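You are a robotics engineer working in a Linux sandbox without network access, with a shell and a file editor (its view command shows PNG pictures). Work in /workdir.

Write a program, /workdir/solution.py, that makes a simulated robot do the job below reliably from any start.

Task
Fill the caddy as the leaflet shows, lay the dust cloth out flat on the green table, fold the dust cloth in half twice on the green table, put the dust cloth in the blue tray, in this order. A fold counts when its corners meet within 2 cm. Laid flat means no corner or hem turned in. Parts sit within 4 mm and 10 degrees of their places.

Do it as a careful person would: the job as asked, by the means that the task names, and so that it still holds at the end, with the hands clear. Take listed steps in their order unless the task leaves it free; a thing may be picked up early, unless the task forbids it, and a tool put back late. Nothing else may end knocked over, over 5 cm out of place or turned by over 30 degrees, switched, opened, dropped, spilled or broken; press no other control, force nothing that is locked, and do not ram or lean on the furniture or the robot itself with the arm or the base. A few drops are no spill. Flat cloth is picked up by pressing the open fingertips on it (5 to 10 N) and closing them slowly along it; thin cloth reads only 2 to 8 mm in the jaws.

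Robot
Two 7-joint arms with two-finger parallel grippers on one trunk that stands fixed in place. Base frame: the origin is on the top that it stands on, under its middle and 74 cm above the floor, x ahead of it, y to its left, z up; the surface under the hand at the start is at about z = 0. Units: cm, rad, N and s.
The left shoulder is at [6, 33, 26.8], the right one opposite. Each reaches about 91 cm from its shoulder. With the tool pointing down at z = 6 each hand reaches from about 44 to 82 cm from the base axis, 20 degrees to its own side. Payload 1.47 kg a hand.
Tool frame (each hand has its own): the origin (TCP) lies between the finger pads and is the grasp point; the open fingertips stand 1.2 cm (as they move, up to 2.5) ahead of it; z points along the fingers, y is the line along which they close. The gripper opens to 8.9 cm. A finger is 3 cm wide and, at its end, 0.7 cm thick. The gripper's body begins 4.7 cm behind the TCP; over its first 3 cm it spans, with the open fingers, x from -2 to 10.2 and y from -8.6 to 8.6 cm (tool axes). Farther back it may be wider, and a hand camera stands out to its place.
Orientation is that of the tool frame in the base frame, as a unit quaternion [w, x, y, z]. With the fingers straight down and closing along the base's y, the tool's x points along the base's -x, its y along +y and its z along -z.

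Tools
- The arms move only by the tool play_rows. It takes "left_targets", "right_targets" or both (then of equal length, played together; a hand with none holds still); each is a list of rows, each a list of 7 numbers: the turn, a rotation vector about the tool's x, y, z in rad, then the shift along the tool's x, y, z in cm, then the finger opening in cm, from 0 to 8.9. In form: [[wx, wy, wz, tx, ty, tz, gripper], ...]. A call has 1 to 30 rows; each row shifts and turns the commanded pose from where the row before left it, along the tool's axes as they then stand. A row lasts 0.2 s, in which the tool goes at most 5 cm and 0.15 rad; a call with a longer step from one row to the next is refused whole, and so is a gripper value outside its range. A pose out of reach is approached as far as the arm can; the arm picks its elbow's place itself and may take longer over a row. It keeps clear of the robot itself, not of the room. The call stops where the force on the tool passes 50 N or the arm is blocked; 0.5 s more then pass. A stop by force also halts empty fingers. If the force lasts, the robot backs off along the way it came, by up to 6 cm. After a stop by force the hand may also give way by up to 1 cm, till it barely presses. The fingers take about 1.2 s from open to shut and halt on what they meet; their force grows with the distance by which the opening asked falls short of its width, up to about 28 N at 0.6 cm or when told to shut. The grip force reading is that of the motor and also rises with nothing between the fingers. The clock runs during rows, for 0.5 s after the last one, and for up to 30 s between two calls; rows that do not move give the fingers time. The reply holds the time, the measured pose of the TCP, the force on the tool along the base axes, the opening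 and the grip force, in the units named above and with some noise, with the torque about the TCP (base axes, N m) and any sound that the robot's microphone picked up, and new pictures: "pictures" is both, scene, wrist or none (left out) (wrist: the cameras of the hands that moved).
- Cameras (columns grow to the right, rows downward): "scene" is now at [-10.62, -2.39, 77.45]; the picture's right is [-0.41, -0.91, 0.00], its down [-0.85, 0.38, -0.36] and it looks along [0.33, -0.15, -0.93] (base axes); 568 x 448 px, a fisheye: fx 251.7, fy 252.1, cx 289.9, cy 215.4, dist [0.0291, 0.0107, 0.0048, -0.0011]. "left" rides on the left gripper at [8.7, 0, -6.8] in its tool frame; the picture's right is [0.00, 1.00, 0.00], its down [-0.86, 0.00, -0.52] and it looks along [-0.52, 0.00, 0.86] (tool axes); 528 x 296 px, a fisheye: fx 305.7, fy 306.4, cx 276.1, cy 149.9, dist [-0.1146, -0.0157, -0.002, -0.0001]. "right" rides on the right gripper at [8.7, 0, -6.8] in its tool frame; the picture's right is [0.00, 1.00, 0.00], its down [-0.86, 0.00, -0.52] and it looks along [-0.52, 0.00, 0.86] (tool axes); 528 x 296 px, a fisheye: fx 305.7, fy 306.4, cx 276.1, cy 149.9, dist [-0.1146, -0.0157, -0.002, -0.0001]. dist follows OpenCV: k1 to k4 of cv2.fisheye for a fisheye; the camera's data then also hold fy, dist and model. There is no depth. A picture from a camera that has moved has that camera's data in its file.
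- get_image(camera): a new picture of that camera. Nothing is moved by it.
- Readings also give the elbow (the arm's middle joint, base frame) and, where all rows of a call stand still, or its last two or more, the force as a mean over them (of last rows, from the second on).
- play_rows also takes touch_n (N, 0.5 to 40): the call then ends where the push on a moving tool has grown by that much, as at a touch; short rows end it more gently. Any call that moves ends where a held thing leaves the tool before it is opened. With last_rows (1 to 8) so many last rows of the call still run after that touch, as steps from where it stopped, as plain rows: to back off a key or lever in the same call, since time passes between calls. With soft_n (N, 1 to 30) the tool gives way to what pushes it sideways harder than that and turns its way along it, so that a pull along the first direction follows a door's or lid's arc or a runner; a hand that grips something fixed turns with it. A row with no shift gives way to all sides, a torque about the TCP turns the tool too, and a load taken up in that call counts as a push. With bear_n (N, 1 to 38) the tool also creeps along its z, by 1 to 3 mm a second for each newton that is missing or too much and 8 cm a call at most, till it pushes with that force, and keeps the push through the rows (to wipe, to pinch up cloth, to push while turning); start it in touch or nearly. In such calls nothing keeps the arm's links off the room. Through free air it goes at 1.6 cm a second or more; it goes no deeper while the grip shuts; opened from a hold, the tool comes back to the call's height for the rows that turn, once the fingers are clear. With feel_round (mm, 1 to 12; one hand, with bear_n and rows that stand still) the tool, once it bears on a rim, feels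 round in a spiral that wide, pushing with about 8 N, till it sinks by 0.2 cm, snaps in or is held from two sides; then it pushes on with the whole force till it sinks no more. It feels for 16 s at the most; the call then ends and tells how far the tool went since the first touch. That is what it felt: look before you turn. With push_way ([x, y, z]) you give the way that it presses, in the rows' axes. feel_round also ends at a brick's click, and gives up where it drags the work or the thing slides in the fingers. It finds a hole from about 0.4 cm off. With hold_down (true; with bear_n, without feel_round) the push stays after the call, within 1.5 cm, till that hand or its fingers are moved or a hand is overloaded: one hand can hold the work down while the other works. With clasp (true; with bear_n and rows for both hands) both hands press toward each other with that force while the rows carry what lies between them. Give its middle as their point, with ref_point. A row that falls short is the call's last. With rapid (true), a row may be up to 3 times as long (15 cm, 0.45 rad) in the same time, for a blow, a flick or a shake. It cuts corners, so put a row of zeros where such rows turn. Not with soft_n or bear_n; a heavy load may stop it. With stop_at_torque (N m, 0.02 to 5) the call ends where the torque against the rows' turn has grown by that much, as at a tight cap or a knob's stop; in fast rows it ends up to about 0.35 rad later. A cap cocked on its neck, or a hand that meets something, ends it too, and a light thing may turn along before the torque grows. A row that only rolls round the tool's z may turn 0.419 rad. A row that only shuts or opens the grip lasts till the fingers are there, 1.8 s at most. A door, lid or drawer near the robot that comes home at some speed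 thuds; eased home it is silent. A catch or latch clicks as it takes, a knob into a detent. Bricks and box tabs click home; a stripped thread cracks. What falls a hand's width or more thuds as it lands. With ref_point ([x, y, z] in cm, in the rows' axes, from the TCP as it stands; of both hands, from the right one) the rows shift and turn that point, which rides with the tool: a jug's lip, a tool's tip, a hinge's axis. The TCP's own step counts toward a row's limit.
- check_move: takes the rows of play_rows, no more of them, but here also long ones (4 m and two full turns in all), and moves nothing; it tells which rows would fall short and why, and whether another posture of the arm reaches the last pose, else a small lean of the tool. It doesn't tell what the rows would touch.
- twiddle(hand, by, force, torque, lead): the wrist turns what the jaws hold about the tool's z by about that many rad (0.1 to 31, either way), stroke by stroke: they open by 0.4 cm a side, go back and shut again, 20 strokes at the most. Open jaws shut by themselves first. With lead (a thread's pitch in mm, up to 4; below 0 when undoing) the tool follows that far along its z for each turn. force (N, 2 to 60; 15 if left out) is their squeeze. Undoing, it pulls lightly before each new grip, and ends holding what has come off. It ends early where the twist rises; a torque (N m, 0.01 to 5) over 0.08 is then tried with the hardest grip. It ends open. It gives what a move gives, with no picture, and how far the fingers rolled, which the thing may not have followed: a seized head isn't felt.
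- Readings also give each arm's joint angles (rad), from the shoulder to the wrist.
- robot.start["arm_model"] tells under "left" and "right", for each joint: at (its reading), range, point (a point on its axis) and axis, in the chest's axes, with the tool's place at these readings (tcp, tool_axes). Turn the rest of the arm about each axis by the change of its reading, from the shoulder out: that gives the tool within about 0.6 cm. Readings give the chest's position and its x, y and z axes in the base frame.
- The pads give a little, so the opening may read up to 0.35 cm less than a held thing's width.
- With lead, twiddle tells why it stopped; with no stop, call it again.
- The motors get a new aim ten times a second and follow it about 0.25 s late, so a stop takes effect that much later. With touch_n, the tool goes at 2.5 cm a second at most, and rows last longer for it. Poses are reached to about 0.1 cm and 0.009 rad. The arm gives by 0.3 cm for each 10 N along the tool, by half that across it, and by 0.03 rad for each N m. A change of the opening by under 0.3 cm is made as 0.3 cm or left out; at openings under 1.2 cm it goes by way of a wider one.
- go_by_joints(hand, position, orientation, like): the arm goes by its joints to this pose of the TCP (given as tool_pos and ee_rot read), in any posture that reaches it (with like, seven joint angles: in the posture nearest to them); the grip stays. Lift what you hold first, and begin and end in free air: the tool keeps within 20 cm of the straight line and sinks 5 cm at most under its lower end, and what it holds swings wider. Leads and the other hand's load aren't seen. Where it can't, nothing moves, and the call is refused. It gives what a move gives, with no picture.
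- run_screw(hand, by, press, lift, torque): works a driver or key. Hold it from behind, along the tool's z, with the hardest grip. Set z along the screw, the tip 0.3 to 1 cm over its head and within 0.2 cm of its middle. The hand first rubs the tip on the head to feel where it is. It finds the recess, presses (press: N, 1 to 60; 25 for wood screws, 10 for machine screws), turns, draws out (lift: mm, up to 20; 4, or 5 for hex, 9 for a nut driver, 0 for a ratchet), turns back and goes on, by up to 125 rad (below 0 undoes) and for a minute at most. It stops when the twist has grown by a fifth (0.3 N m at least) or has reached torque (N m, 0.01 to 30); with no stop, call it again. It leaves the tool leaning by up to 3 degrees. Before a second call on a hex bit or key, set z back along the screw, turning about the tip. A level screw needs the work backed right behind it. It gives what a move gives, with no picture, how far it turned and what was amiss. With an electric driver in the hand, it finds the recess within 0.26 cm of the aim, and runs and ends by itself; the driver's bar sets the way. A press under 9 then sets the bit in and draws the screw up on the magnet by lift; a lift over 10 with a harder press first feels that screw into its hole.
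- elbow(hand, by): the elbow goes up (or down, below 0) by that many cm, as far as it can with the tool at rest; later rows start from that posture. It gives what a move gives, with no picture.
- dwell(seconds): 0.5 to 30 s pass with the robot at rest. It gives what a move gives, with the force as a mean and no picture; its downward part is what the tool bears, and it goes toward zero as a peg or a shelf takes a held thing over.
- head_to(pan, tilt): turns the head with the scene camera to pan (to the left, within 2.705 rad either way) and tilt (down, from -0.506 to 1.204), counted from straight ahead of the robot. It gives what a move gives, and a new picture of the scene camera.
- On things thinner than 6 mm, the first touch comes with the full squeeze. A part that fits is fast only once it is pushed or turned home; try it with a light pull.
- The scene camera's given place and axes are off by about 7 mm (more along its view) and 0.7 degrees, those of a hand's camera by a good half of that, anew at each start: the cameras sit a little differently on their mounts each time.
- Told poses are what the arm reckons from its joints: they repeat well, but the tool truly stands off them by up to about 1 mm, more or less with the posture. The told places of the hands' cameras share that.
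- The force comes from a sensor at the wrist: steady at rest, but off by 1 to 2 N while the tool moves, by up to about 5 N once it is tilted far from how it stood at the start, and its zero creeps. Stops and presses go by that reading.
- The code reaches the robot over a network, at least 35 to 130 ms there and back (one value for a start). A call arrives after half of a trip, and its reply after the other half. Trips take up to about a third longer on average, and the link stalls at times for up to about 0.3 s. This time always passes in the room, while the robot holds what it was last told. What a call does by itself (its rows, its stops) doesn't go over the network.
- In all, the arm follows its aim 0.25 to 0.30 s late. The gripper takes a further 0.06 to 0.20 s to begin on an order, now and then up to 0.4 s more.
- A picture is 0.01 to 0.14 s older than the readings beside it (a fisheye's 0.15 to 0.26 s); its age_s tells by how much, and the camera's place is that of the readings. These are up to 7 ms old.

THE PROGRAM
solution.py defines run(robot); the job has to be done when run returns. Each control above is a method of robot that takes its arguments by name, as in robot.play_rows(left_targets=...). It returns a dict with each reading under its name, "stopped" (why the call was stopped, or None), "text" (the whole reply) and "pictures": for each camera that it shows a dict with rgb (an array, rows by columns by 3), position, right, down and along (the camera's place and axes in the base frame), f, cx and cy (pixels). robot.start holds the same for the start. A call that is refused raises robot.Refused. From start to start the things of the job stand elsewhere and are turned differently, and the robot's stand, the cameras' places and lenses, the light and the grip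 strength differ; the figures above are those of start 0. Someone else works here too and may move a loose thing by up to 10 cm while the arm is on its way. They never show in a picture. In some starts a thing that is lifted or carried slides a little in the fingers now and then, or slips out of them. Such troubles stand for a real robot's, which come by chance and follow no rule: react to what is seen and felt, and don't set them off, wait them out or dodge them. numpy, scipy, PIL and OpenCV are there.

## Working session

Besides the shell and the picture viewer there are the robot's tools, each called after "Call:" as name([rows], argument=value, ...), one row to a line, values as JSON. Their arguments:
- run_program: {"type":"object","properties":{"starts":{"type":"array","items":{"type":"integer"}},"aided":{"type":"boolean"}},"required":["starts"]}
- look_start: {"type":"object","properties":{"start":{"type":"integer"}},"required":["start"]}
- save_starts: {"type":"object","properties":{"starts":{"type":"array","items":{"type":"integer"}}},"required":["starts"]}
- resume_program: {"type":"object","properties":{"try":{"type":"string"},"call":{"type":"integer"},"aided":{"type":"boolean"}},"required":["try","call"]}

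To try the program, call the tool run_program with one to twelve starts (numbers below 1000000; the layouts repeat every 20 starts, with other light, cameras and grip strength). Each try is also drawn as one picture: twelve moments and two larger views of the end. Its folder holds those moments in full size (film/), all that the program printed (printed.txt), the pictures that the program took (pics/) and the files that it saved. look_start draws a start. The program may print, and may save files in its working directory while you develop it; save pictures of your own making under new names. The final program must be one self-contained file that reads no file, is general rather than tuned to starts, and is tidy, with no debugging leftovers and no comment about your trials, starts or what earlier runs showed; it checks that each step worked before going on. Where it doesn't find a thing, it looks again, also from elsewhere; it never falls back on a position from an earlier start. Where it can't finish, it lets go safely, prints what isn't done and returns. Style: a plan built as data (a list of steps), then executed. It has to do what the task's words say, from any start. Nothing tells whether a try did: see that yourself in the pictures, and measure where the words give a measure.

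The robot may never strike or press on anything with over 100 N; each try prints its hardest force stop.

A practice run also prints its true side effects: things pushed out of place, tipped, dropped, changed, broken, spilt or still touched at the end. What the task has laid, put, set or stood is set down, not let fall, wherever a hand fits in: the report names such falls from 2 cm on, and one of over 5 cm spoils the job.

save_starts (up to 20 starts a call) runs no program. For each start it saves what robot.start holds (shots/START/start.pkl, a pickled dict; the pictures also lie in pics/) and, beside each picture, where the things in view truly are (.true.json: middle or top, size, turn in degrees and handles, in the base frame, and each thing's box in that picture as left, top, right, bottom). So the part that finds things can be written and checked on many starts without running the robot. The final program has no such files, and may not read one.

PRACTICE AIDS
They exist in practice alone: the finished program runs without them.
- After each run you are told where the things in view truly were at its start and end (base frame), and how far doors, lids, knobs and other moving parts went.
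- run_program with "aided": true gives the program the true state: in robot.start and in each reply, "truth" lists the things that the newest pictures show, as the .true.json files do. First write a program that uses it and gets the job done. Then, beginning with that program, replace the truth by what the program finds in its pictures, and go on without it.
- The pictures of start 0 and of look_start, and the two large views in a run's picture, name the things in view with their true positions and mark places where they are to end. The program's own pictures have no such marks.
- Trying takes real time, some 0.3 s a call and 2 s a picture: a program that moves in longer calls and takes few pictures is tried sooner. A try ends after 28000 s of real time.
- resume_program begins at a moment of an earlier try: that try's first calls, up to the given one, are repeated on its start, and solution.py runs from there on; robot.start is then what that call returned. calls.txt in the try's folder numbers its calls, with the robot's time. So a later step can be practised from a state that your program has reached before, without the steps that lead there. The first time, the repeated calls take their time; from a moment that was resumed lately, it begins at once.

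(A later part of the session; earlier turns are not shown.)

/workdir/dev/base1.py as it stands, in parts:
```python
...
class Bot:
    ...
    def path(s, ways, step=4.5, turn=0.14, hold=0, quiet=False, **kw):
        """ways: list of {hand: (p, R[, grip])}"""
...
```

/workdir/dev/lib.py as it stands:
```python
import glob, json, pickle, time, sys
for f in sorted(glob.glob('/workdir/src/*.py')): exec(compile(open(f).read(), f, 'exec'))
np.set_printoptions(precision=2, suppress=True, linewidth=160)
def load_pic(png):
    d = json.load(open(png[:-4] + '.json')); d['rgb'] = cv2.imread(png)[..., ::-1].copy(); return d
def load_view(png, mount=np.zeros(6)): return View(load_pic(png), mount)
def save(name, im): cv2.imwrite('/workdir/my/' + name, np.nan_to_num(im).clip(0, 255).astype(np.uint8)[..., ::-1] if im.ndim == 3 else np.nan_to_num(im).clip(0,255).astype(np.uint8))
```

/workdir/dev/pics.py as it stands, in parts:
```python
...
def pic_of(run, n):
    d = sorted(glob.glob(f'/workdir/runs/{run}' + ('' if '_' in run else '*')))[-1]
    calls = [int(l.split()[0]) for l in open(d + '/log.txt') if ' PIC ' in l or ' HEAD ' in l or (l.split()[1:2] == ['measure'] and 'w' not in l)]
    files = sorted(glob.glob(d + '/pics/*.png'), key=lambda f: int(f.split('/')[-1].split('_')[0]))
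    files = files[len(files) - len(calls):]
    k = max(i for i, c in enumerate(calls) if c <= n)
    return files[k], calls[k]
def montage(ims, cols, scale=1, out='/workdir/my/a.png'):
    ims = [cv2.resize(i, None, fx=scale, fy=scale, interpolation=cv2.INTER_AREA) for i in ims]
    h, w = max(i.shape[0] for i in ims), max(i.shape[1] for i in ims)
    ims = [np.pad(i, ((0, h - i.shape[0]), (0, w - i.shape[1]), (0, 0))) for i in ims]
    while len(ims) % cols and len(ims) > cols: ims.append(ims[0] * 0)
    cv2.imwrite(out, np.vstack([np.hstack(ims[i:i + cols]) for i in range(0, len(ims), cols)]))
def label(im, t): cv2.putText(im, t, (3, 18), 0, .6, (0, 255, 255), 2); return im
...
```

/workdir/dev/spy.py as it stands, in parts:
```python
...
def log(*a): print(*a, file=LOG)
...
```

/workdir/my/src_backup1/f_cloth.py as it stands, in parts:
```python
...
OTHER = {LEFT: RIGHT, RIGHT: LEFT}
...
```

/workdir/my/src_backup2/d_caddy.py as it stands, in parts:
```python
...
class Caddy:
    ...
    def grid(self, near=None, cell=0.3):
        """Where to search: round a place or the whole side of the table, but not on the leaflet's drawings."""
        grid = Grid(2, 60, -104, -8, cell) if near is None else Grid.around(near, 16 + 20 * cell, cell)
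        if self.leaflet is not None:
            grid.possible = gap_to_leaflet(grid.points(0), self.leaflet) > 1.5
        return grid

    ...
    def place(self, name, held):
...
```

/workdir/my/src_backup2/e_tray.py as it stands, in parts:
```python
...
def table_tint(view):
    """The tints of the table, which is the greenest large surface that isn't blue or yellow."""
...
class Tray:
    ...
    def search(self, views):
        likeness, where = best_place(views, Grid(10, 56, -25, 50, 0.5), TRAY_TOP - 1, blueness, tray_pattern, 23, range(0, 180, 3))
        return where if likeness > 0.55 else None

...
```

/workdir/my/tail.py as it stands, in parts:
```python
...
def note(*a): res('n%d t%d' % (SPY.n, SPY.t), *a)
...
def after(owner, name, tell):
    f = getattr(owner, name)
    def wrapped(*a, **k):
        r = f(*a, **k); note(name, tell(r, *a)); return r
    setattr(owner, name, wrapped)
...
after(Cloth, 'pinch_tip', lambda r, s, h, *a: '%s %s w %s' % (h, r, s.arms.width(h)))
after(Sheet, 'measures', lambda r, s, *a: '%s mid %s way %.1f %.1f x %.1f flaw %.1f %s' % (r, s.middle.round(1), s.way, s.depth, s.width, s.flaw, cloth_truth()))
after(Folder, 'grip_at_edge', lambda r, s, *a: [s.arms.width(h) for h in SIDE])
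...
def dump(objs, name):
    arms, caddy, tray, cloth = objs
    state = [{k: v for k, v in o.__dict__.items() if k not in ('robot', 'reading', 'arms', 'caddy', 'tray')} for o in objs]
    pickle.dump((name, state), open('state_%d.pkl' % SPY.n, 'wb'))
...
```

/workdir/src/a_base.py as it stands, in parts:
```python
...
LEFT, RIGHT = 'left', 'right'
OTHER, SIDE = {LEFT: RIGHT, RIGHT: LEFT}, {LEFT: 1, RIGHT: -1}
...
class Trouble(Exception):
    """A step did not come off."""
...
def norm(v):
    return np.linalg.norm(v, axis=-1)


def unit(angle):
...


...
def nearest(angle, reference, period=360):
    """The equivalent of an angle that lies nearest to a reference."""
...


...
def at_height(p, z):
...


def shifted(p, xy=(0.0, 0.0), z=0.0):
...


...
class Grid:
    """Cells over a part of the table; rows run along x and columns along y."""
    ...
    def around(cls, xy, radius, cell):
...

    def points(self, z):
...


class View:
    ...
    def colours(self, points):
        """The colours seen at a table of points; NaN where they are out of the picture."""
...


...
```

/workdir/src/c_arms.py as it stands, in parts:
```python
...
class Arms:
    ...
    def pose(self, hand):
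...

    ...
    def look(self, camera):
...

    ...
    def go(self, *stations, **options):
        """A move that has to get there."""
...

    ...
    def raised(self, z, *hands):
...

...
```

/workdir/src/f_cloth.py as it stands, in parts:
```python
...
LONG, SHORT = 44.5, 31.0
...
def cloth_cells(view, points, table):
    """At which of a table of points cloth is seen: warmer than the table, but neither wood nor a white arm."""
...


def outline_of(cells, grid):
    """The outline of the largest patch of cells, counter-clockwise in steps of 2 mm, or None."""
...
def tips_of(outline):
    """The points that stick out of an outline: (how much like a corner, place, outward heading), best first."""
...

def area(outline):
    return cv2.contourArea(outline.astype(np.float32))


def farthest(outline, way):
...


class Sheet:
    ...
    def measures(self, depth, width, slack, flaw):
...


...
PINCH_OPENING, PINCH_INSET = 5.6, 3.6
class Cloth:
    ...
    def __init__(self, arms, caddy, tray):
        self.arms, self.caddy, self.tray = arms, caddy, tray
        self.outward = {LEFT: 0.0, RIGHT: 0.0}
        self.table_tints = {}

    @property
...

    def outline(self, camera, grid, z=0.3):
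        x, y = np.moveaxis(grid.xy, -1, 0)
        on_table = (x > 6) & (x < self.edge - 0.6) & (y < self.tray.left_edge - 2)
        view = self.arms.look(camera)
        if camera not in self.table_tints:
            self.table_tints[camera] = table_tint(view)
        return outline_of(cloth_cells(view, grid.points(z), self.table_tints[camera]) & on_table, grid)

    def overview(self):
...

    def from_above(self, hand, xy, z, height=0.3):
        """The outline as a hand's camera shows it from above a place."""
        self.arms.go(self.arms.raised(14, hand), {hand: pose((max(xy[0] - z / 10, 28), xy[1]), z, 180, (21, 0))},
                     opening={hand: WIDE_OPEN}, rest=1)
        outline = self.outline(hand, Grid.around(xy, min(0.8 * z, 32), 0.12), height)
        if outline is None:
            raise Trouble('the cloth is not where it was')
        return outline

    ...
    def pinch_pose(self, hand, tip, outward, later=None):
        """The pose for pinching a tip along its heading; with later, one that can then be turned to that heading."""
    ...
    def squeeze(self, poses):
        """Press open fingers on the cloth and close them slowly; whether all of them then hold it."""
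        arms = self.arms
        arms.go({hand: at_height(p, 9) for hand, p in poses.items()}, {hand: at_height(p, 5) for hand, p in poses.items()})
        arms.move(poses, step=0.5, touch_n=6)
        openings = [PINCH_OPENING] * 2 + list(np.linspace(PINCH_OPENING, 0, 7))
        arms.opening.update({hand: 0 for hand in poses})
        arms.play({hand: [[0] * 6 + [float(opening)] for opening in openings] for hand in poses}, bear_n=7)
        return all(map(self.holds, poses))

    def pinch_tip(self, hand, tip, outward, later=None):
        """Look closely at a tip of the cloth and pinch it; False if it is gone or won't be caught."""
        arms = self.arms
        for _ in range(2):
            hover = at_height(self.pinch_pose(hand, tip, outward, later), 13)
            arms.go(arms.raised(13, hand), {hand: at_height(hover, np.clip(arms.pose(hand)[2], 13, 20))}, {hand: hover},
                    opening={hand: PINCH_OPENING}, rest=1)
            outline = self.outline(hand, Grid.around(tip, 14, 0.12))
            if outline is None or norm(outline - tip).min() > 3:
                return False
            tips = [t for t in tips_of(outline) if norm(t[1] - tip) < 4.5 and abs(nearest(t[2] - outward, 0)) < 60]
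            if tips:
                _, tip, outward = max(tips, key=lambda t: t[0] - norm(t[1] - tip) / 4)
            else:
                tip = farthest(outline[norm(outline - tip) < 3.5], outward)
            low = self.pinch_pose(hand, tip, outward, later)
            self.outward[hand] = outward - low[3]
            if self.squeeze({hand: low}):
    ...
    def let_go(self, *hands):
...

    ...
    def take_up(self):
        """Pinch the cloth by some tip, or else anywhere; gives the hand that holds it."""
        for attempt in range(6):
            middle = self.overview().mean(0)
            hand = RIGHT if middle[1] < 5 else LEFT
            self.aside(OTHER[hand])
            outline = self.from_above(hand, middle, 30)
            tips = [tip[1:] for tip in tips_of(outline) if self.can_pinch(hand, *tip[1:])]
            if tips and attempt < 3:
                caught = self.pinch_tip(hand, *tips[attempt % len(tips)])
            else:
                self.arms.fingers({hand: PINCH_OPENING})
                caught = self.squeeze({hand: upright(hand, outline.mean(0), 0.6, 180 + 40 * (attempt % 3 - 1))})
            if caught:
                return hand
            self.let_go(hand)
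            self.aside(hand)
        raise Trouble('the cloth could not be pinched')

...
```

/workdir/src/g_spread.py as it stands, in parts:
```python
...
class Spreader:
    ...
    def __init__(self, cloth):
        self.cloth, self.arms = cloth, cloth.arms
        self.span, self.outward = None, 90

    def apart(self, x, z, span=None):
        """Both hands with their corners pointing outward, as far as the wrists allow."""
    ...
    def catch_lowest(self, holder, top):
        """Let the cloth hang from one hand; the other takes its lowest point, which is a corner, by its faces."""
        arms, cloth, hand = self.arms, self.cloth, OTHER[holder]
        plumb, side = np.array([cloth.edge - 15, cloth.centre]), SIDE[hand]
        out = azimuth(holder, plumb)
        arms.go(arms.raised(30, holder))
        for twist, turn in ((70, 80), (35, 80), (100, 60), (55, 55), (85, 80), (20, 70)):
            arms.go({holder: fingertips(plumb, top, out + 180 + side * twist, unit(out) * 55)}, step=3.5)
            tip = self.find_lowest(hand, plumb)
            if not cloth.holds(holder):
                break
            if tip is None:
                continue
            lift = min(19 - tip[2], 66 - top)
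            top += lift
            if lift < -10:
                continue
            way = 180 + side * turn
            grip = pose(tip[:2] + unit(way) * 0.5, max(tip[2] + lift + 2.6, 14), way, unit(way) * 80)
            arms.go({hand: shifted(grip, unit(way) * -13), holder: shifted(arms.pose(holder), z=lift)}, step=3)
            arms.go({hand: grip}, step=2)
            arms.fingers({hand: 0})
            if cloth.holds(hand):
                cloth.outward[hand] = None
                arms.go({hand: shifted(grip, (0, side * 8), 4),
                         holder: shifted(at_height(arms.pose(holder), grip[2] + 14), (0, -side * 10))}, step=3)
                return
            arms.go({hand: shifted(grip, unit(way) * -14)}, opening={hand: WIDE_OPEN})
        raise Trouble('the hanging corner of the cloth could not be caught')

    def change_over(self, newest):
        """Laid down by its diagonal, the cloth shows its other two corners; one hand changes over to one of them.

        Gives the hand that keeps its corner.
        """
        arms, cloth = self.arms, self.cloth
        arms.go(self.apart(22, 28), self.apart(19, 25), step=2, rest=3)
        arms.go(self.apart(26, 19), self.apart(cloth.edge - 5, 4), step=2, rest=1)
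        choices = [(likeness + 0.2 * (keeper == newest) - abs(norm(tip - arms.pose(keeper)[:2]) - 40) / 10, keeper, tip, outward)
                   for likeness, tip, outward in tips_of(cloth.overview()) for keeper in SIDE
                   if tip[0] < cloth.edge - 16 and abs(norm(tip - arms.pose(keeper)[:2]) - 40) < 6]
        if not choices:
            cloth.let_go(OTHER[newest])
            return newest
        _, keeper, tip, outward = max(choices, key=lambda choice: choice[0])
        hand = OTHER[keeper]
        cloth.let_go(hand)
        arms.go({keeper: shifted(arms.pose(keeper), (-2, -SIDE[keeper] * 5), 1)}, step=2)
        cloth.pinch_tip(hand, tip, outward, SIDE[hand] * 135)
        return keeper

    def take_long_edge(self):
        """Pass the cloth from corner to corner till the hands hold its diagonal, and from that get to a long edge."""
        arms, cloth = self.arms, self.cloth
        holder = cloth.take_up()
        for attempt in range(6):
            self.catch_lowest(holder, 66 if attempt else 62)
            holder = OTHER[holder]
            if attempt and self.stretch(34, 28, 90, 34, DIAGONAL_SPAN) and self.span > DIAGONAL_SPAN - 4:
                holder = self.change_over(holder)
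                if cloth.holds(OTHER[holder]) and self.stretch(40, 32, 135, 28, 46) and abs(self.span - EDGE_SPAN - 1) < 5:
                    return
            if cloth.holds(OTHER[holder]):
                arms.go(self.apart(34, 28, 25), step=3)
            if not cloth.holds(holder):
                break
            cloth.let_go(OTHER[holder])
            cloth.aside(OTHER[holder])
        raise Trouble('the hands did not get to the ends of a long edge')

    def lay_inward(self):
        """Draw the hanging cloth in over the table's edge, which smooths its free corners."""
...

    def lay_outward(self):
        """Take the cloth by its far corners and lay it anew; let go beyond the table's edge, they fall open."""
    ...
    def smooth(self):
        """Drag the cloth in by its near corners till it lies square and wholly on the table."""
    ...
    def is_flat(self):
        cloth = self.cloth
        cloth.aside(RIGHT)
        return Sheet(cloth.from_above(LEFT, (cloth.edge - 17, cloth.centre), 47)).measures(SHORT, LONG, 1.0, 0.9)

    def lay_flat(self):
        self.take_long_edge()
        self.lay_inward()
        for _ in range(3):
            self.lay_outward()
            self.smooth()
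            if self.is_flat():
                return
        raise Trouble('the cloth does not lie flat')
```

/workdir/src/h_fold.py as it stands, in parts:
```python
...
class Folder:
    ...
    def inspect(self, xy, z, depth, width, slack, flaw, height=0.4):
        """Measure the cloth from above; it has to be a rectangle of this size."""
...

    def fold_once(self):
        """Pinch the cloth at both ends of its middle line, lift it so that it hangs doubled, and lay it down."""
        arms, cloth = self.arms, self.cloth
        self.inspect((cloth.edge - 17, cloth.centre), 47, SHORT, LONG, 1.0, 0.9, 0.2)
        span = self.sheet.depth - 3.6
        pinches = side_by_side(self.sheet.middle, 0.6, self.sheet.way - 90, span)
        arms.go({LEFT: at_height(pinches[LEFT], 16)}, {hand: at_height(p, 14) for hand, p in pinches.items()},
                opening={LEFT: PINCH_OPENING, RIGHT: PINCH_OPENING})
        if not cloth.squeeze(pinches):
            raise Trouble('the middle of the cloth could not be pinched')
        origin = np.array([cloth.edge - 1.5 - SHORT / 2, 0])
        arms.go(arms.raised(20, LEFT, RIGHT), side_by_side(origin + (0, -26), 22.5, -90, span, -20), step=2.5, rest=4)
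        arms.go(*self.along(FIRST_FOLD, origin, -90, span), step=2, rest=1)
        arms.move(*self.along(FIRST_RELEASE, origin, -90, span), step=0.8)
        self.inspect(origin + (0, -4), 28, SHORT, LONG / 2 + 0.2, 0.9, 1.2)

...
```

View /workdir/my/a.png

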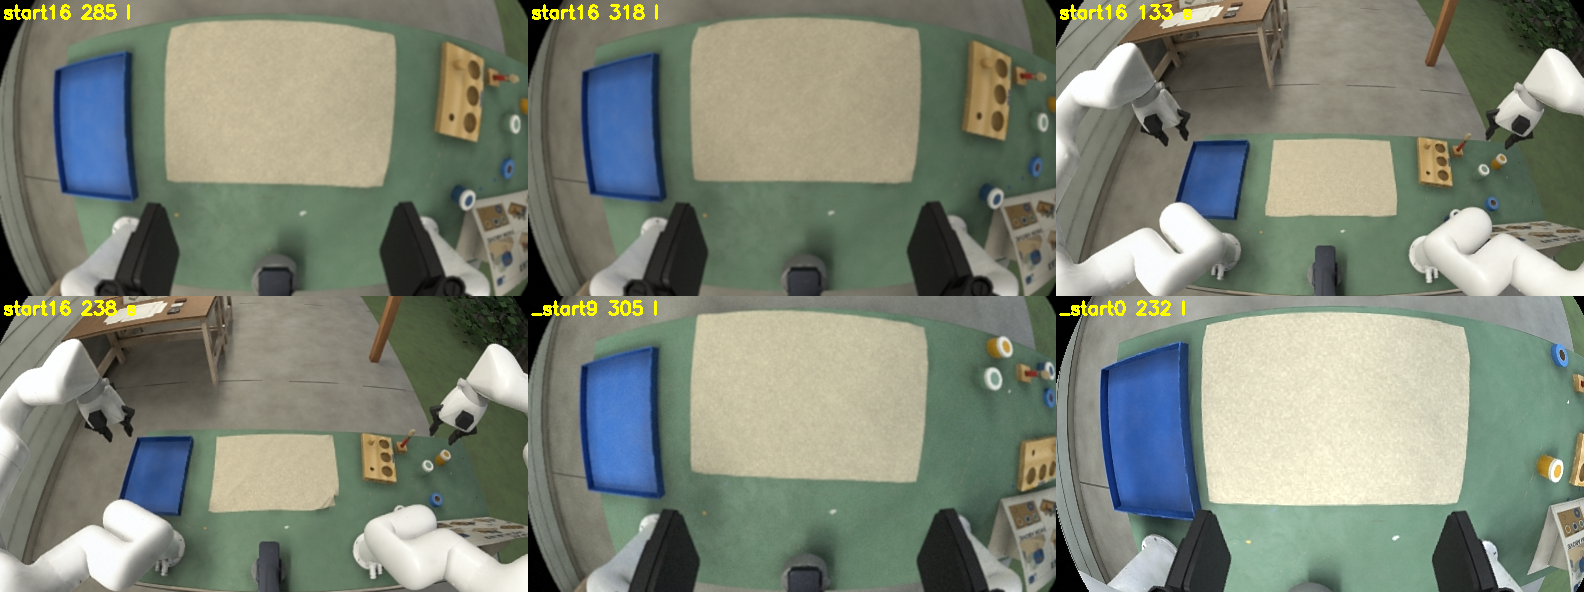

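```bash
cd /workdir && cat dev/elbows.py; python3 dev/elbows.py 052 | cut -c1-260 | head -30; awk '$1>=82 && $1<=90' runs/052_start3/log.txt | cut -c1-230 | sed 's/lay_flat>//; s/take_long_edge>//'
```

```text
import re,sys,glob,numpy as np,collections
# clearance of right upper arm / forearm from the leaflet's top corner region
worst=collections.defaultdict(list)
for d in sorted(sum([glob.glob('/workdir/runs/'+a+'*') for a in sys.argv[1:]],[])):
    for l in open(d+'/log.txt'):
        m=re.search(r' r\[([^\]]*)\] F\S* w\S* e\[([^\]]*)\]',l)
        if not m: continue
        p=np.array(m.group(1).split(','),float); e=np.array(m.group(2).split(','),float)
        seg=np.linspace((6,-33,26.8),e,30)
        top=np.linspace((3,-48,26.5),(3,-90,26.5),60)
        gap=np.linalg.norm(seg[:,None]-top[None],axis=2).min()
        worst[l.split()[1].split('>',1)[-1] if 0 else '>'.join(l.split()[1].split('>')[-2:])].append((round(gap,1),d.split('/')[-1],l.split()[0],p[:4].tolist(),e.tolist()))
for k,v in sorted(worst.items(),key=lambda kv:min(kv[1])[0]):
    if min(v)[0]<12.5: print(k,len(v),sum(x[0]<12.5 for x in v),min(v))
take_long_edge>catch_lowest 90 11 (np.float64(7.8), '052_start11', '210', [37.4, -15.8, 35.7, 291.2], [-5.0, -57.0, 40.0])
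take_long_edge>mind_elbows 8 4 (np.float64(10.5), '052_start6', '89', [32.6, -11.3, 35.5, 300.2], [-11.0, -52.0, 42.0])
lay_outward>aside 14 2 (np.float64(11.1), '052_start14', '221', [30.1, -48.0, 32.1, 154.9], [-10.0, -51.0, 44.0])
take_long_edge>aside 12 1 (np.float64(12.3), '052_start9', '91', [30.0, -48.0, 32.0, 155.0], [-11.0, -48.0, 46.0])
82 catch_lowest>find_lowest>look PIC left [[39.8,0.0,42.3],[39.2,1.7,59.4],[40.4,-4.6,22.7],[45.1,3.8,15.7]] 0.13 63.9
83 catch_lowest t152 l[47.3,16.3,21.6,259.9,-13.5,-78.9] F[1.2,0.2,-0.3] w8.88 e[19,36,53] r[37.5,-1.4,66.5,294.6,38.6,38.7] F[0.1,-0.1,-0.8] w0.28 e[0,-40,55] 
84 catch_lowest t154 l[45.1,3.4,21.7,259.9,-14.4,-78.8] F[1.0,0.1,-0.3] w8.88 e[18,33,54] 
85 catch_lowest>fingers t156 l[45.0,3.4,21.6,259.9,-14.4,-78.8] F[0.9,0.0,-0.3] w0.2 e[18,33,54] 
86 catch_lowest t159 l[45.1,11.4,25.6,259.8,-13.9,-78.6] F[1.1,-0.1,-0.7] w0.2 e[15,34,55] r[37.5,-11.5,35.7,294.7,38.7,38.9] F[0.4,-0.1,-0.6] w0.28 e[-8,-50,47] 
87 mind_elbows t160 r[37.5,-11.5,35.7,294.6,38.6,38.7] F[0.2,0.1,-0.1] w0.28 e[-9,-48,47]  right hand out of reach, approached as far as the arm can: row 1
88 take_long_edge t167 l[34.7,12.4,30.3,269.4,-1.1,-4.9] F[-0.3,-0.4,-0.2] w0.2 e[-6,27,53] r[34.2,-12.5,30.9,94.5,2.7,2.5] F[0.0,0.0,-0.1] w0.28 e[-8,-25,52] 
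89 take_long_edge t168 l[34.0,12.5,30.6,270.4,0.0,-0.2] F[-0.4,-0.2,-0.1] w0.2 e[-6,26,53] r[34.0,-12.5,30.6,81.4,-0.0,-0.2] F[0.2,-0.2,0.0] w0.28 e[-7,-23,52] 
90 let_go>fingers t170 r[34.0,-12.5,30.6,81.4,-0.0,-0.2] F[0.0,-0.2,0.3] w5.64 e[-7,-23,52] 
```

```bash
cd /workdir && cat > my/hem.py <<'EOF'
import sys; sys.path.insert(0,'/workdir/dev'); import pics, re
exec(open('/workdir/dev/lib.py').read())
def hem_across(view, tip, outward):
    """How dark the plainest line is that runs across the wedge behind a tip."""
    best = 0; arg=None
    for turn in range(-50, 51, 2):
        back, across = np.meshgrid(np.arange(4, 15, 0.08), np.linspace(-2.5, 2.5, 40), indexing='ij')
        xy = tip - back[..., None] * unit(outward) + across[..., None] * unit(outward + 90 + turn)
        light = np.log(view.colours(np.dstack([xy, np.full(back.shape, 0.4)]))[..., 1] + 6)
        dip = gaussian_filter1d(np.median(gaussian_filter1d(light, 1.5, axis=0, order=2), 1), 0.5)
        dip = np.nan_to_num(dip)
        if dip.max() > best: best, arg = dip.max(), (turn, 4 + 0.08 * dip.argmax())
    return best * 1000, arg
ims=[]
for d in sorted(glob.glob('/workdir/runs/05[12]_start*')):
    run=d.split('/')[-1]
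    st=sorted(glob.glob(d+'/state_*.pkl'),key=lambda f:int(f.split('_')[-1][:-4]))[-1]
    name,(a,c,t,cl)=pickle.load(open(st,'rb'))
    last=-99
    for l in open(d+'/log.txt'):
        if re.search('(change_over|take_long_edge)>pinch_tip', l) and ' PIC ' in l:
            n=int(l.split()[0])
            if n-last<15: continue
            last=n
            f,_=pics.pic_of(run,n); h=l.split()[3]; v=load_view(f,a['mount'][h])
            C=np.array(eval(l.split()[4])); tip=C[np.argmin(norm(C[:,:2]-v.place[:2]-(-3,-SIDE[h]*9))+C[:,2])][:2]
            g=Grid.around(tip,14,0.12); o=outline_of(cloth_cells(v,g.points(0.3),table_tint(v)),g)
            tips=[q for q in tips_of(o) if norm(q[1]-tip)<3]
            if not tips: continue
            _,tip,out=tips[0]; r=hem_across(v,tip,out)
            print(run,n,h,'%.1f'%r[0],r[1]); ims.append(pics.label(cv2.imread(f),'%s %d %.1f'%(run[2:3]+'s'+run[9:],n,r[0])))
pics.montage(ims,5,0.6)
EOF
python3 my/hem.py
```

```text
051_start0 105 left 33.8 (-34, np.float64(14.32))
051_start0 191 right 1.9 (0, np.float64(12.56))
051_start18 105 left 16.2 (-24, np.float64(9.92))
051_start3 107 left 24.3 (-32, np.float64(11.120000000000001))
051_start7 123 right 2.5 (6, np.float64(12.64))
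051_start7 297 left 1.9 (-18, np.float64(14.72))
051_start9 121 right 2.1 (22, np.float64(6.0))
051_start9 219 left 2.7 (24, np.float64(5.52))
052_start11 115 right 2.1 (-36, np.float64(7.359999999999999))
052_start11 150 left 25.0 (-26, np.float64(11.92))
052_start11 244 left 27.1 (-20, np.float64(12.08))
052_start14 117 left 3.2 (-36, np.float64(7.68))
052_start14 211 left 2.8 (32, np.float64(13.44))
052_start16 122 right 2.7 (-14, np.float64(8.719999999999999))
052_start16 227 right 2.7 (18, np.float64(5.84))
052_start3 122 right 2.1 (26, np.float64(6.08))
052_start3 217 right 2.6 (4, np.float64(12.64))
052_start6 124 right 11.3 (-40, np.float64(11.76))
052_start6 222 left 28.2 (10, np.float64(12.64))
052_start9 128 right 2.2 (-2, np.float64(12.88))
052_start9 262 right 2.2 (26, np.float64(5.76))
```

View /workdir/my/a.png

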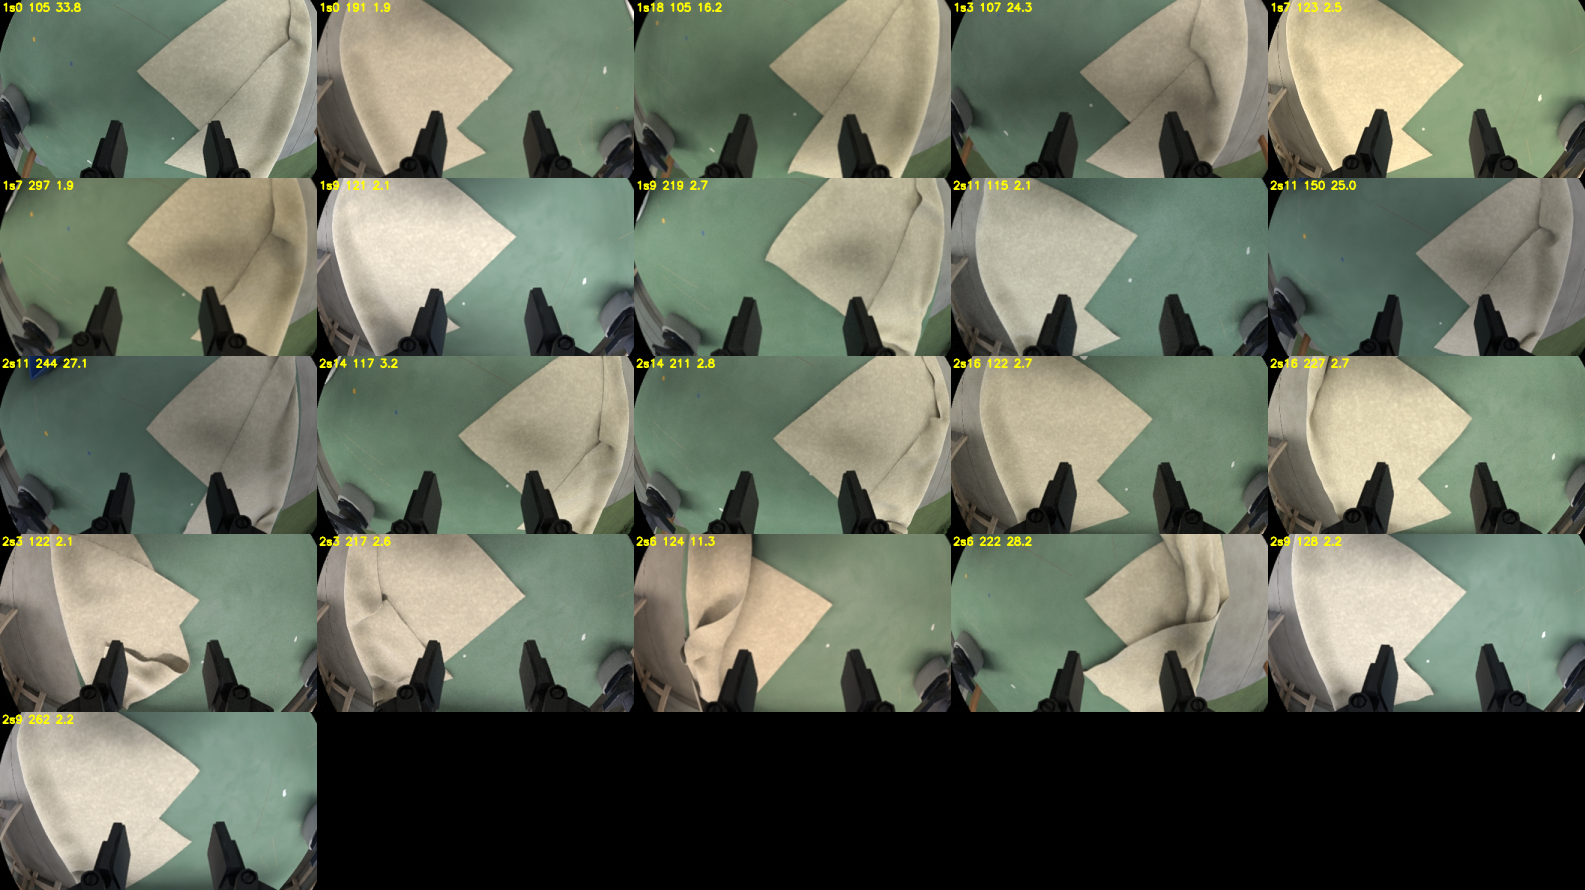

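```bash
cd /workdir && cp -r src my/src_backup3 && python3 - <<'EOF'
import re
def sub(path, old, new):
    s = open(path).read(); assert s.count(old) == 1, (path, old, s.count(old)); open(path, 'w').write(s.replace(old, new))
f = 'src/f_cloth.py'
sub(f, '''    def outline(self, camera, grid, z=0.3):
        x, y = np.moveaxis(grid.xy, -1, 0)
        on_table = (x > 6) & (x < self.edge - 0.6) & (y < self.tray.left_edge - 2)
        view = self.arms.look(camera)
        if camera not in self.table_tints:
            self.table_tints[camera] = table_tint(view)
        return outline_of(cloth_cells(view, grid.points(z), self.table_tints[camera]) & on_table, grid)
''', '''    def outline(self, camera, grid, z=0.3):
        x, y = np.moveaxis(grid.xy, -1, 0)
        on_table = (x > 6) & (x < self.edge - 0.6) & (y < self.tray.left_edge - 2)
        self.view = self.arms.look(camera)
        if camera not in self.table_tints:
            self.table_tints[camera] = table_tint(self.view)
        return outline_of(cloth_cells(self.view, grid.points(z), self.table_tints[camera]) & on_table, grid)
''')
sub(f, "        self.table_tints = {}\n", "        self.view, self.table_tints = None, {}\n")
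sub(f, "pose((max(xy[0] - z / 10, 28), xy[1]), z, 180, (21, 0))", "pose((max(xy[0] + 0.3 * (32 - z), 28), xy[1]), z, 180, (21, 0))")
sub(f, '''        return all(map(self.holds, poses))

    def pinch_tip(self, hand, tip, outward, later=None):
        """Look closely at a tip of the cloth and pinch it; False if it is gone or won't be caught."""
        arms = self.arms
        for _ in range(2):
            hover = at_height(self.pinch_pose(hand, tip, outward, later), 13)
            arms.go(arms.raised(13, hand), {hand: at_height(hover, np.clip(arms.pose(hand)[2], 13, 20))}, {hand: hover},
                    opening={hand: PINCH_OPENING}, rest=1)
            outline = self.outline(hand, Grid.around(tip, 14, 0.12))
            if outline is None or norm(outline - tip).min() > 3:
                return False
            tips = [t for t in tips_of(outline) if norm(t[1] - tip) < 4.5 and abs(nearest(t[2] - outward, 0)) < 60]
            if tips:
                _, tip, outward = max(tips, key=lambda t: t[0] - norm(t[1] - tip) / 4)
            else:
                tip = farthest(outline[norm(outline - tip) < 3.5], outward)
            low = self.pinch_pose(hand, tip, outward, later)
''', '''        return min(map(arms.width, poses)) > 0.195

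    def look_at_tip(self, hand, tip, outward, later=None):
        """The place and the heading of a tip as seen from close by, or None if it is gone."""
        arms = self.arms
        hover = at_height(self.pinch_pose(hand, tip, outward, later), 13)
        arms.go(arms.raised(13, hand), {hand: at_height(hover, np.clip(arms.pose(hand)[2], 13, 20))}, {hand: hover},
                opening={hand: PINCH_OPENING}, rest=1)
        outline = self.outline(hand, Grid.around(tip, 14, 0.12))
        if outline is None or norm(outline - tip).min() > 3:
            return None
        tips = [t for t in tips_of(outline) if norm(t[1] - tip) < 4.5 and abs(nearest(t[2] - outward, 0)) < 60]
        if tips:
            return max(tips, key=lambda t: t[0] - norm(t[1] - tip) / 4)[1:]
        return farthest(outline[norm(outline - tip) < 3.5], outward), outward

    def pinch_tip(self, hand, tip, outward, later=None):
        """Pinch a tip of the cloth; False if it is gone or won't be caught."""
        for _ in range(3):
            seen = self.look_at_tip(hand, tip, outward, later)
            if seen is None:
                break
            tip, outward = seen
            low = self.pinch_pose(hand, tip, outward, later)
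''')
sub(f, '''def area(outline):''', '''def is_covered(view, tip, outward):
    """Whether the hem of another layer shows, as a dark line, across the cloth behind a tip."""
    back, across = np.meshgrid(np.arange(4, 15, 0.08), np.linspace(-2.5, 2.5, 40), indexing='ij')
    for turn in range(40, 141, 2):
        xy = tip - back[..., None] * unit(outward) + across[..., None] * unit(outward + turn)
        light = np.log(view.colours(np.insert(xy, 2, 0.4, axis=-1))[..., 1] + 6)
        if np.nan_to_num(np.median(gaussian_filter1d(light, 1.5, axis=0, order=2), 1)).max() > 0.008:
            return True
    return False


def area(outline):''')
g = 'src/g_spread.py'
s = open(g).read()
a, b = s.index('    def change_over'), s.index('    def take_long_edge')
s = s[:a] + '''    def change_over(self):
        """Laid down by its diagonal, the cloth shows two flaps; one hand changes over to the tip of the upper one.

        Gives the hand that keeps its corner.
        """
        arms, cloth = self.arms, self.cloth
        arms.go(self.apart(22, 28), self.apart(19, 25), step=2, rest=3)
        arms.go(self.apart(26, 19), self.apart(cloth.edge - 5, 4), step=2, rest=1)
        hand, keeper = self.changer, OTHER[self.changer]
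        tips = [(tip, outward) for _, tip, outward in tips_of(cloth.overview())
                if tip[0] < cloth.edge - 20 and abs(norm(tip - arms.pose(keeper)[:2]) - 41) < 5]
        cloth.let_go(hand)
        if tips:
            arms.go({keeper: shifted(arms.pose(keeper), (-2, -SIDE[keeper] * 5), 1)}, step=2)
            seen = cloth.look_at_tip(hand, *tips[0], SIDE[hand] * 135)
            if seen is None or is_covered(cloth.view, *seen):
                self.changer = keeper
            else:
                cloth.pinch_tip(hand, *seen, SIDE[hand] * 135)
        return keeper

''' + s[b:]
open(g, 'w').write(s)
sub(g, "self.span, self.outward = None, 90", "self.span, self.outward, self.changer = None, 90, RIGHT")
sub(g, "holder = self.change_over(holder)", "holder = self.change_over()")
sub(g, "for attempt in range(6):\n            self.catch_lowest", "for attempt in range(7):\n            self.catch_lowest")
sub(g, "holder: shifted(at_height(arms.pose(holder), grip[2] + 14), (0, -side * 10))}, step=3)",
       "holder: pose(plumb - (2, side * 13), grip[2] + 14, 180 + side * 20)}, step=3)")
sub(g, '''.measures(SHORT, LONG, 1.0, 0.9)

    def lay_flat(self):
        self.take_long_edge()
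        self.lay_inward()
        for _ in range(3):
            self.lay_outward()
            self.smooth()
            if self.is_flat():
                return
        raise Trouble('the cloth does not lie flat')''', '''.measures(SHORT, LONG, 1.0, 1.05)

    def lay_flat(self):
        self.take_long_edge()
        self.lay_inward()
        for _ in range(3):
            if self.is_flat():
                return
            self.lay_outward()
            self.smooth()
        if not self.is_flat():
            raise Trouble('the cloth does not lie flat')''')
h = 'src/h_fold.py'
sub(h, "47, SHORT, LONG, 1.0, 0.9, 0.2)", "47, SHORT, LONG, 1.2, 1.3, 0.2)")
sub(h, "self.inspect(origin + (0, -4), 28, SHORT, LONG / 2 + 0.2, 0.9, 1.2)", "self.inspect(origin + (0, -4), 32, SHORT, LONG / 2 + 0.2, 0.9, 1.4)")
t = 'dev/tail_full.py'
sub(t, "after(Sheet,", '''_cov = is_covered
def is_covered(*a):
    r = _cov(*a); note('covered', r); return r
after(Sheet,''')
sub(t, "('robot', 'reading', 'arms', 'caddy', 'tray')", "('robot', 'reading', 'arms', 'caddy', 'tray', 'view')")
EOF
(cat dev/tail_full.py; echo "FRESH_STARTS = 2") > my/tail.py; dev/build.sh my/tail.py; nproc
```

```text
1701 solution.py
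2
```

Call:
run_program(starts=[26,36,21,24,25,28], aided=true)

```text
start 26: the program ran to its end; ended at 862 s after 472 calls; force stops 0; side effects: kit cloth is still touched; picture: runs/053_start26/film.png
truly, at the start (base frame, cm): touch-up caddy middle [21.1, -56.6, 2.7], turned 92.0 degrees; green paint sample middle [29.3, -76.5, 3.0], turned -38.0 degrees; blue paint sample middle [34.4, -64.3, 3.0], turned -23.0 degrees; yellow paint sample middle [38.5, -75.0, 3.0], turned 95.0 degrees; small tape roll middle [34.3, -44.5, 1.2], turned -70.0 degrees; round sash brush middle [41.0, -58.0, 6.9], turned 90.0 degrees; dust cloth middle [29.9, -31.1, 2.2], its own corners [[35.0, -19.1, 0.1], [25.2, -20.7, 0.1], [21.4, -27.0, 0.1], [31.0, -39.5, 0.1]], 24% lying open; green table top [19.0, -25.0, 0.0], turned 90.0 degrees; blue tray top [26.4, 14.3, 0.4], turned 95.0 degrees; leaflet middle [1.3, -72.0, 13.3], turned 93.0 degrees; blue tray middle [26.4, 14.3, 1.8], turned 95.0 degrees
truly, at the end (base frame, cm): touch-up caddy middle [21.1, -56.6, 2.7], turned 92.0 degrees; green paint sample middle [18.5, -62.8, 3.6], turned -48.0 degrees; yellow paint sample middle [18.2, -50.5, 3.6], turned 92.0 degrees; small tape roll middle [24.5, -62.0, 3.8], turned -25.0 degrees; round sash brush middle [24.2, -50.2, 6.9], turned 110.0 degrees; dust cloth middle [30.7, 0.6, 0.2], its own corners [[41.2, 20.5, 0.0], [17.6, 19.9, 0.1], [18.9, -21.1, 0.1], [46.8, -20.8, 0.1]], 92% lying open; green table top [19.0, -25.0, 0.0], turned 90.0 degrees; blue tray top [33.0, 36.9, 0.4], turned 90.0 degrees; blue tray middle [33.0, 36.9, 1.8], turned 90.0 degrees
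3 troubles; Not done: lay the cloth flat; fold the cloth in half; fold the cloth in half again; put the cloth in

start 36: the program ran to its end; ended at 1182 s after 615 calls; force stops 0; side effects: kit cloth is still touched; picture: runs/053_start36/film.png
truly, at the start (base frame, cm): touch-up caddy middle [40.8, -41.4, 2.7], turned 172.0 degrees; green paint sample middle [35.3, -60.4, 3.0], turned -166.0 degrees; blue paint sample middle [17.2, -43.3, 3.0], turned -70.0 degrees; yellow paint sample middle [40.8, -71.7, 3.0], turned 167.0 degrees; small tape roll middle [22.9, -62.9, 1.2], turned 73.0 degrees; round sash brush middle [46.0, -53.0, 6.9], turned 90.0 degrees; dust cloth middle [27.5, -17.3, 2.3], its own corners [[34.5, -6.6, 0.2], [23.1, -8.9, 0.1], [20.9, -11.8, 0.1], [25.7, -27.4, 0.2]], 22% lying open; green table top [24.0, -20.0, 0.0], turned 90.0 degrees; blue tray top [25.4, 12.3, 0.4], turned 79.0 degrees; leaflet middle [5.1, -69.0, 13.3], turned 90.0 degrees; blue tray middle [25.4, 12.3, 1.8], turned 79.0 degrees
truly, at the end (base frame, cm): touch-up caddy middle [40.8, -41.4, 2.7], turned 172.0 degrees; green paint sample middle [46.6, -45.0, 3.6], turned -169.0 degrees; blue paint sample middle [40.4, -44.1, 3.6], turned -81.0 degrees; yellow paint sample middle [34.3, -43.4, 3.6], turned -173.0 degrees; small tape roll middle [46.8, -38.9, 3.8], turned 34.0 degrees; round sash brush middle [35.1, -37.2, 6.9], turned 90.0 degrees; dust cloth middle [33.3, 7.2, 17.9], its own corners [[38.0, 4.5, 5.3], [34.6, 12.6, 33.8], [34.2, 14.0, 32.4], [29.9, 9.6, 5.2]], 8% lying open; green table top [24.0, -20.0, 0.0], turned 90.0 degrees; blue tray top [32.6, 41.9, 0.4], turned 90.0 degrees; leaflet middle [5.1, -69.0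, 13.3], turned 90.0 degrees; blue tray middle [32.6, 41.9, 1.8], turned 90.0 degrees
3 troubles; Not done: lay the cloth flat; fold the cloth in half; fold the cloth in half again; put the cloth in

start 21: the program ran to its end; ended at 567 s after 299 calls; force stops 0; side effects: kit cloth is still touched; picture: runs/053_start21/film.png
truly, at the start (base frame, cm): touch-up caddy middle [33.1, -88.0, 2.7], turned 171.0 degrees; green paint sample middle [25.6, -62.1, 3.0], turned -79.0 degrees; blue paint sample middle [43.1, -71.7, 3.0], turned -43.0 degrees; yellow paint sample middle [39.4, -44.3, 3.0], turned 11.0 degrees; small tape roll middle [29.7, -75.8, 1.2], turned 169.0 degrees; round sash brush middle [46.0, -63.0, 6.9], turned 90.0 degrees; dust cloth middle [31.5, -35.2, 2.2], its own corners [[32.9, -22.0, 1.4], [24.6, -28.2, 0.1], [23.1, -34.3, 0.1], [38.1, -42.5, 1.0]], 23% lying open; green table top [24.0, -30.0, 0.0], turned 90.0 degrees; blue tray top [26.1, 8.8, 0.4], turned 77.0 degrees; leaflet middle [7.5, -67.5, 13.3], turned 85.0 degrees; blue tray middle [26.1, 8.8, 1.8], turned 77.0 degrees
truly, at the end (base frame, cm): touch-up caddy middle [33.0, -88.0, 2.7], turned 171.0 degrees; green paint sample middle [38.6, -91.8, 3.6], turned -69.0 degrees; blue paint sample middle [32.6, -90.8, 3.6], turned -53.0 degrees; yellow paint sample middle [26.5, -89.8, 3.6], turned -17.0 degrees; small tape roll middle [38.9, -85.6, 3.8], turned 160.0 degrees; round sash brush middle [27.3, -83.7, 6.9], turned 30.0 degrees; dust cloth middle [40.7, -0.9, 0.2], its own corners [[55.6, -10.8, 2.8], [25.6, -12.2, 0.2], [25.2, -12.0, 0.1], [55.4, -10.8, 2.3]], 51% lying open; green table top [24.0, -30.0, 0.0], turned 90.0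 degrees; blue tray top [32.9, 32.0, 0.4], turned 90.0 degrees; blue tray middle [32.9, 32.0, 1.8], turned 90.0 degrees
3 troubles; Not done: make room for the cloth; lay the cloth flat; fold the cloth in half; fold the cloth in hal

start 24: the program ran to its end; ended at 1055 s after 554 calls; force stops 1, the hardest at 50 N; side effects: kit cloth is still touched; picture: runs/053_start24/film.png
truly, at the start (base frame, cm): touch-up caddy middle [34.8, -80.1, 2.7], turned 93.0 degrees; green paint sample middle [49.0, -44.6, 3.0], turned 170.0 degrees; blue paint sample middle [53.4, -63.7, 3.0], turned -153.0 degrees; yellow paint sample middle [33.1, -64.0, 3.0], turned 54.0 degrees; small tape roll middle [48.5, -78.6, 1.2], turned 94.0 degrees; round sash brush middle [46.0, -63.0, 6.9], turned 90.0 degrees; dust cloth middle [29.4, -34.5, 2.2], its own corners [[42.1, -25.5, 0.4], [29.1, -21.7, 0.1], [24.6, -26.8, 0.1], [29.5, -45.3, 0.3]], 24% lying open; green table top [24.0, -30.0, 0.0], turned 90.0 degrees; blue tray top [27.1, 10.3, 0.4], turned 77.0 degrees; leaflet middle [13.8, -77.4, 13.3], turned 95.0 degrees; blue tray middle [27.1, 10.3, 1.8], turned 77.0 degrees
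truly, at the end (base frame, cm): touch-up caddy middle [34.8, -80.1, 2.7], turned 93.0 degrees; green paint sample middle [32.3, -86.3, 3.6], turned 119.0 degrees; blue paint sample middle [32.0, -80.2, 3.6], turned 158.0 degrees; yellow paint sample middle [31.6, -74.0, 3.6], turned 34.0 degrees; small tape roll middle [38.4, -85.4, 3.8], turned 133.0 degrees; round sash brush middle [37.7, -73.8, 6.9], turned 109.0 degrees; dust cloth middle [46.7, -4.1, 1.3], its own corners [[48.9, 22.5, 8.8], [31.7, 3.5, 0.2], [51.8, -31.0, 0.6], [34.3, -16.1, 0.1]], 46% lying open; green table top [24.0, -30.0, 0.0], turned 90.0 degrees; blue tray top [33.0, 32.0, 0.4], turned 89.0 degrees; blue tray middle [33.0, 32.0, 1.8], turned 89.0 degrees; leaflet middle [13.8, -77.4, 13.3], turned 95.0 degrees
3 troubles; Not done: lay the cloth flat; fold the cloth in half; fold the cloth in half again; put the cloth in

start 25: the program ran to its end; ended at 1267 s after 634 calls; force stops 0; side effects: kit cloth is still touched; picture: runs/053_start25/film.png
truly, at the start (base frame, cm): touch-up caddy middle [31.4, -50.1, 2.7], turned 111.0 degrees; green paint sample middle [46.1, -45.1, 3.0], turned -11.0 degrees; blue paint sample middle [41.0, -66.9, 3.0], turned 17.0 degrees; yellow paint sample middle [49.2, -62.8, 3.0], turned 113.0 degrees; small tape roll middle [27.9, -74.7, 1.2], turned -68.0 degrees; round sash brush middle [46.0, -53.0, 6.9], turned 90.0 degrees; dust cloth middle [30.7, -23.2, 1.9], its own corners [[40.0, -11.8, 0.5], [27.7, -12.0, 0.1], [23.4, -21.3, 2.8], [28.5, -30.3, 0.2]], 31% lying open; green table top [24.0, -20.0, 0.0], turned 90.0 degrees; blue tray top [32.2, 22.9, 0.4], turned 76.0 degrees; leaflet middle [8.6,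 -62.7, 13.3], turned 94.0 degrees; blue tray middle [32.2, 22.9, 1.8], turned 76.0 degrees
truly, at the end (base frame, cm): touch-up caddy middle [31.4, -50.1, 2.7], turned 111.0 degrees; green paint sample middle [31.0, -56.9, 3.6], turned -22.0 degrees; blue paint sample middle [28.7, -51.1, 3.6], turned 7.0 degrees; yellow paint sample middle [26.5, -45.3, 3.6], turned 94.0 degrees; small tape roll middle [36.5, -54.1, 3.8], turned -158.0 degrees; round sash brush middle [32.3, -43.1, 6.9], turned 90.0 degrees; dust cloth middle [35.3, 0.3, 0.3], its own corners [[21.4, -21.5, 0.4], [51.3, -20.5, 1.6], [46.8, 17.3, 0.0], [19.8, 20.9, 1.4]], 89% lying open; green table top [24.0, -20.0, 0.0], turned 90.0 degrees; blue tray top [33.0, 41.9, 0.4], turned 90.0 degrees; blue tray middle [33.0, 41.9, 1.8], turned 90.0 degrees; leaflet middle [8.6, -62.7, 13.3], turned 94.0 degrees
3 troubles; Not done: lay the cloth flat; fold the cloth in half; fold the cloth in half again; put the cloth in

start 28: the program ran to its end; ended at 1658 s after 802 calls; force stops 0; side effects: none; picture: runs/053_start28/film.png
truly, at the start (base frame, cm): touch-up caddy middle [25.4, -58.4, 2.7], turned 88.0 degrees; green paint sample middle [37.6, -53.9, 3.0], turned -114.0 degrees; blue paint sample middle [41.9, -40.2, 3.0], turned -14.0 degrees; yellow paint sample middle [41.1, -65.1, 3.0], turned 56.0 degrees; small tape roll middle [44.0, -73.5, 1.2], turned -35.0 degrees; round sash brush middle [46.0, -53.0, 6.9], turned 90.0 degrees; dust cloth middle [33.2, -24.1, 2.2], its own corners [[37.9, -12.5, 1.2], [27.1, -14.7, 0.1], [22.3, -20.4, 0.1], [33.3, -31.2, 0.1]], 23% lying open; green table top [24.0, -20.0, 0.0], turned 90.0 degrees; blue tray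 top [33.6, 25.1, 0.4], turned 107.0 degrees; leaflet middle [6.4, -66.9, 13.3], turned 88.0 degrees; blue tray middle [33.6, 25.1, 1.8], turned 107.0 degrees
truly, at the end (base frame, cm): touch-up caddy middle [25.4, -58.4, 2.7], turned 88.0 degrees; green paint sample middle [22.5, -64.5, 3.6], turned 166.0 degrees; blue paint sample middle [22.7, -58.3, 3.6], turned -53.0 degrees; yellow paint sample middle [22.9, -52.2, 3.6], turned 57.0 degrees; small tape roll middle [28.6, -64.0, 3.8], turned 64.0 degrees; round sash brush middle [28.9, -52.4, 6.9], turned 100.0 degrees; dust cloth middle [35.0, 27.6, 1.6], its own corners [[36.3, 29.5, 0.5], [35.8, 31.2, 0.5], [21.5, 29.7, 0.5], [22.0, 30.1, 0.5]], 27% lying open; green table top [24.0, -20.0, 0.0], turned 90.0 degrees; blue tray top [33.7, 25.2, 0.4], turned 106.0 degrees; blue tray middle [33.7, 25.2, 1.8], turned 106.0 degrees; leaflet middle [6.4, -66.9, 13.3], turned 88.0 degrees
2 troubles; The job is done.
```

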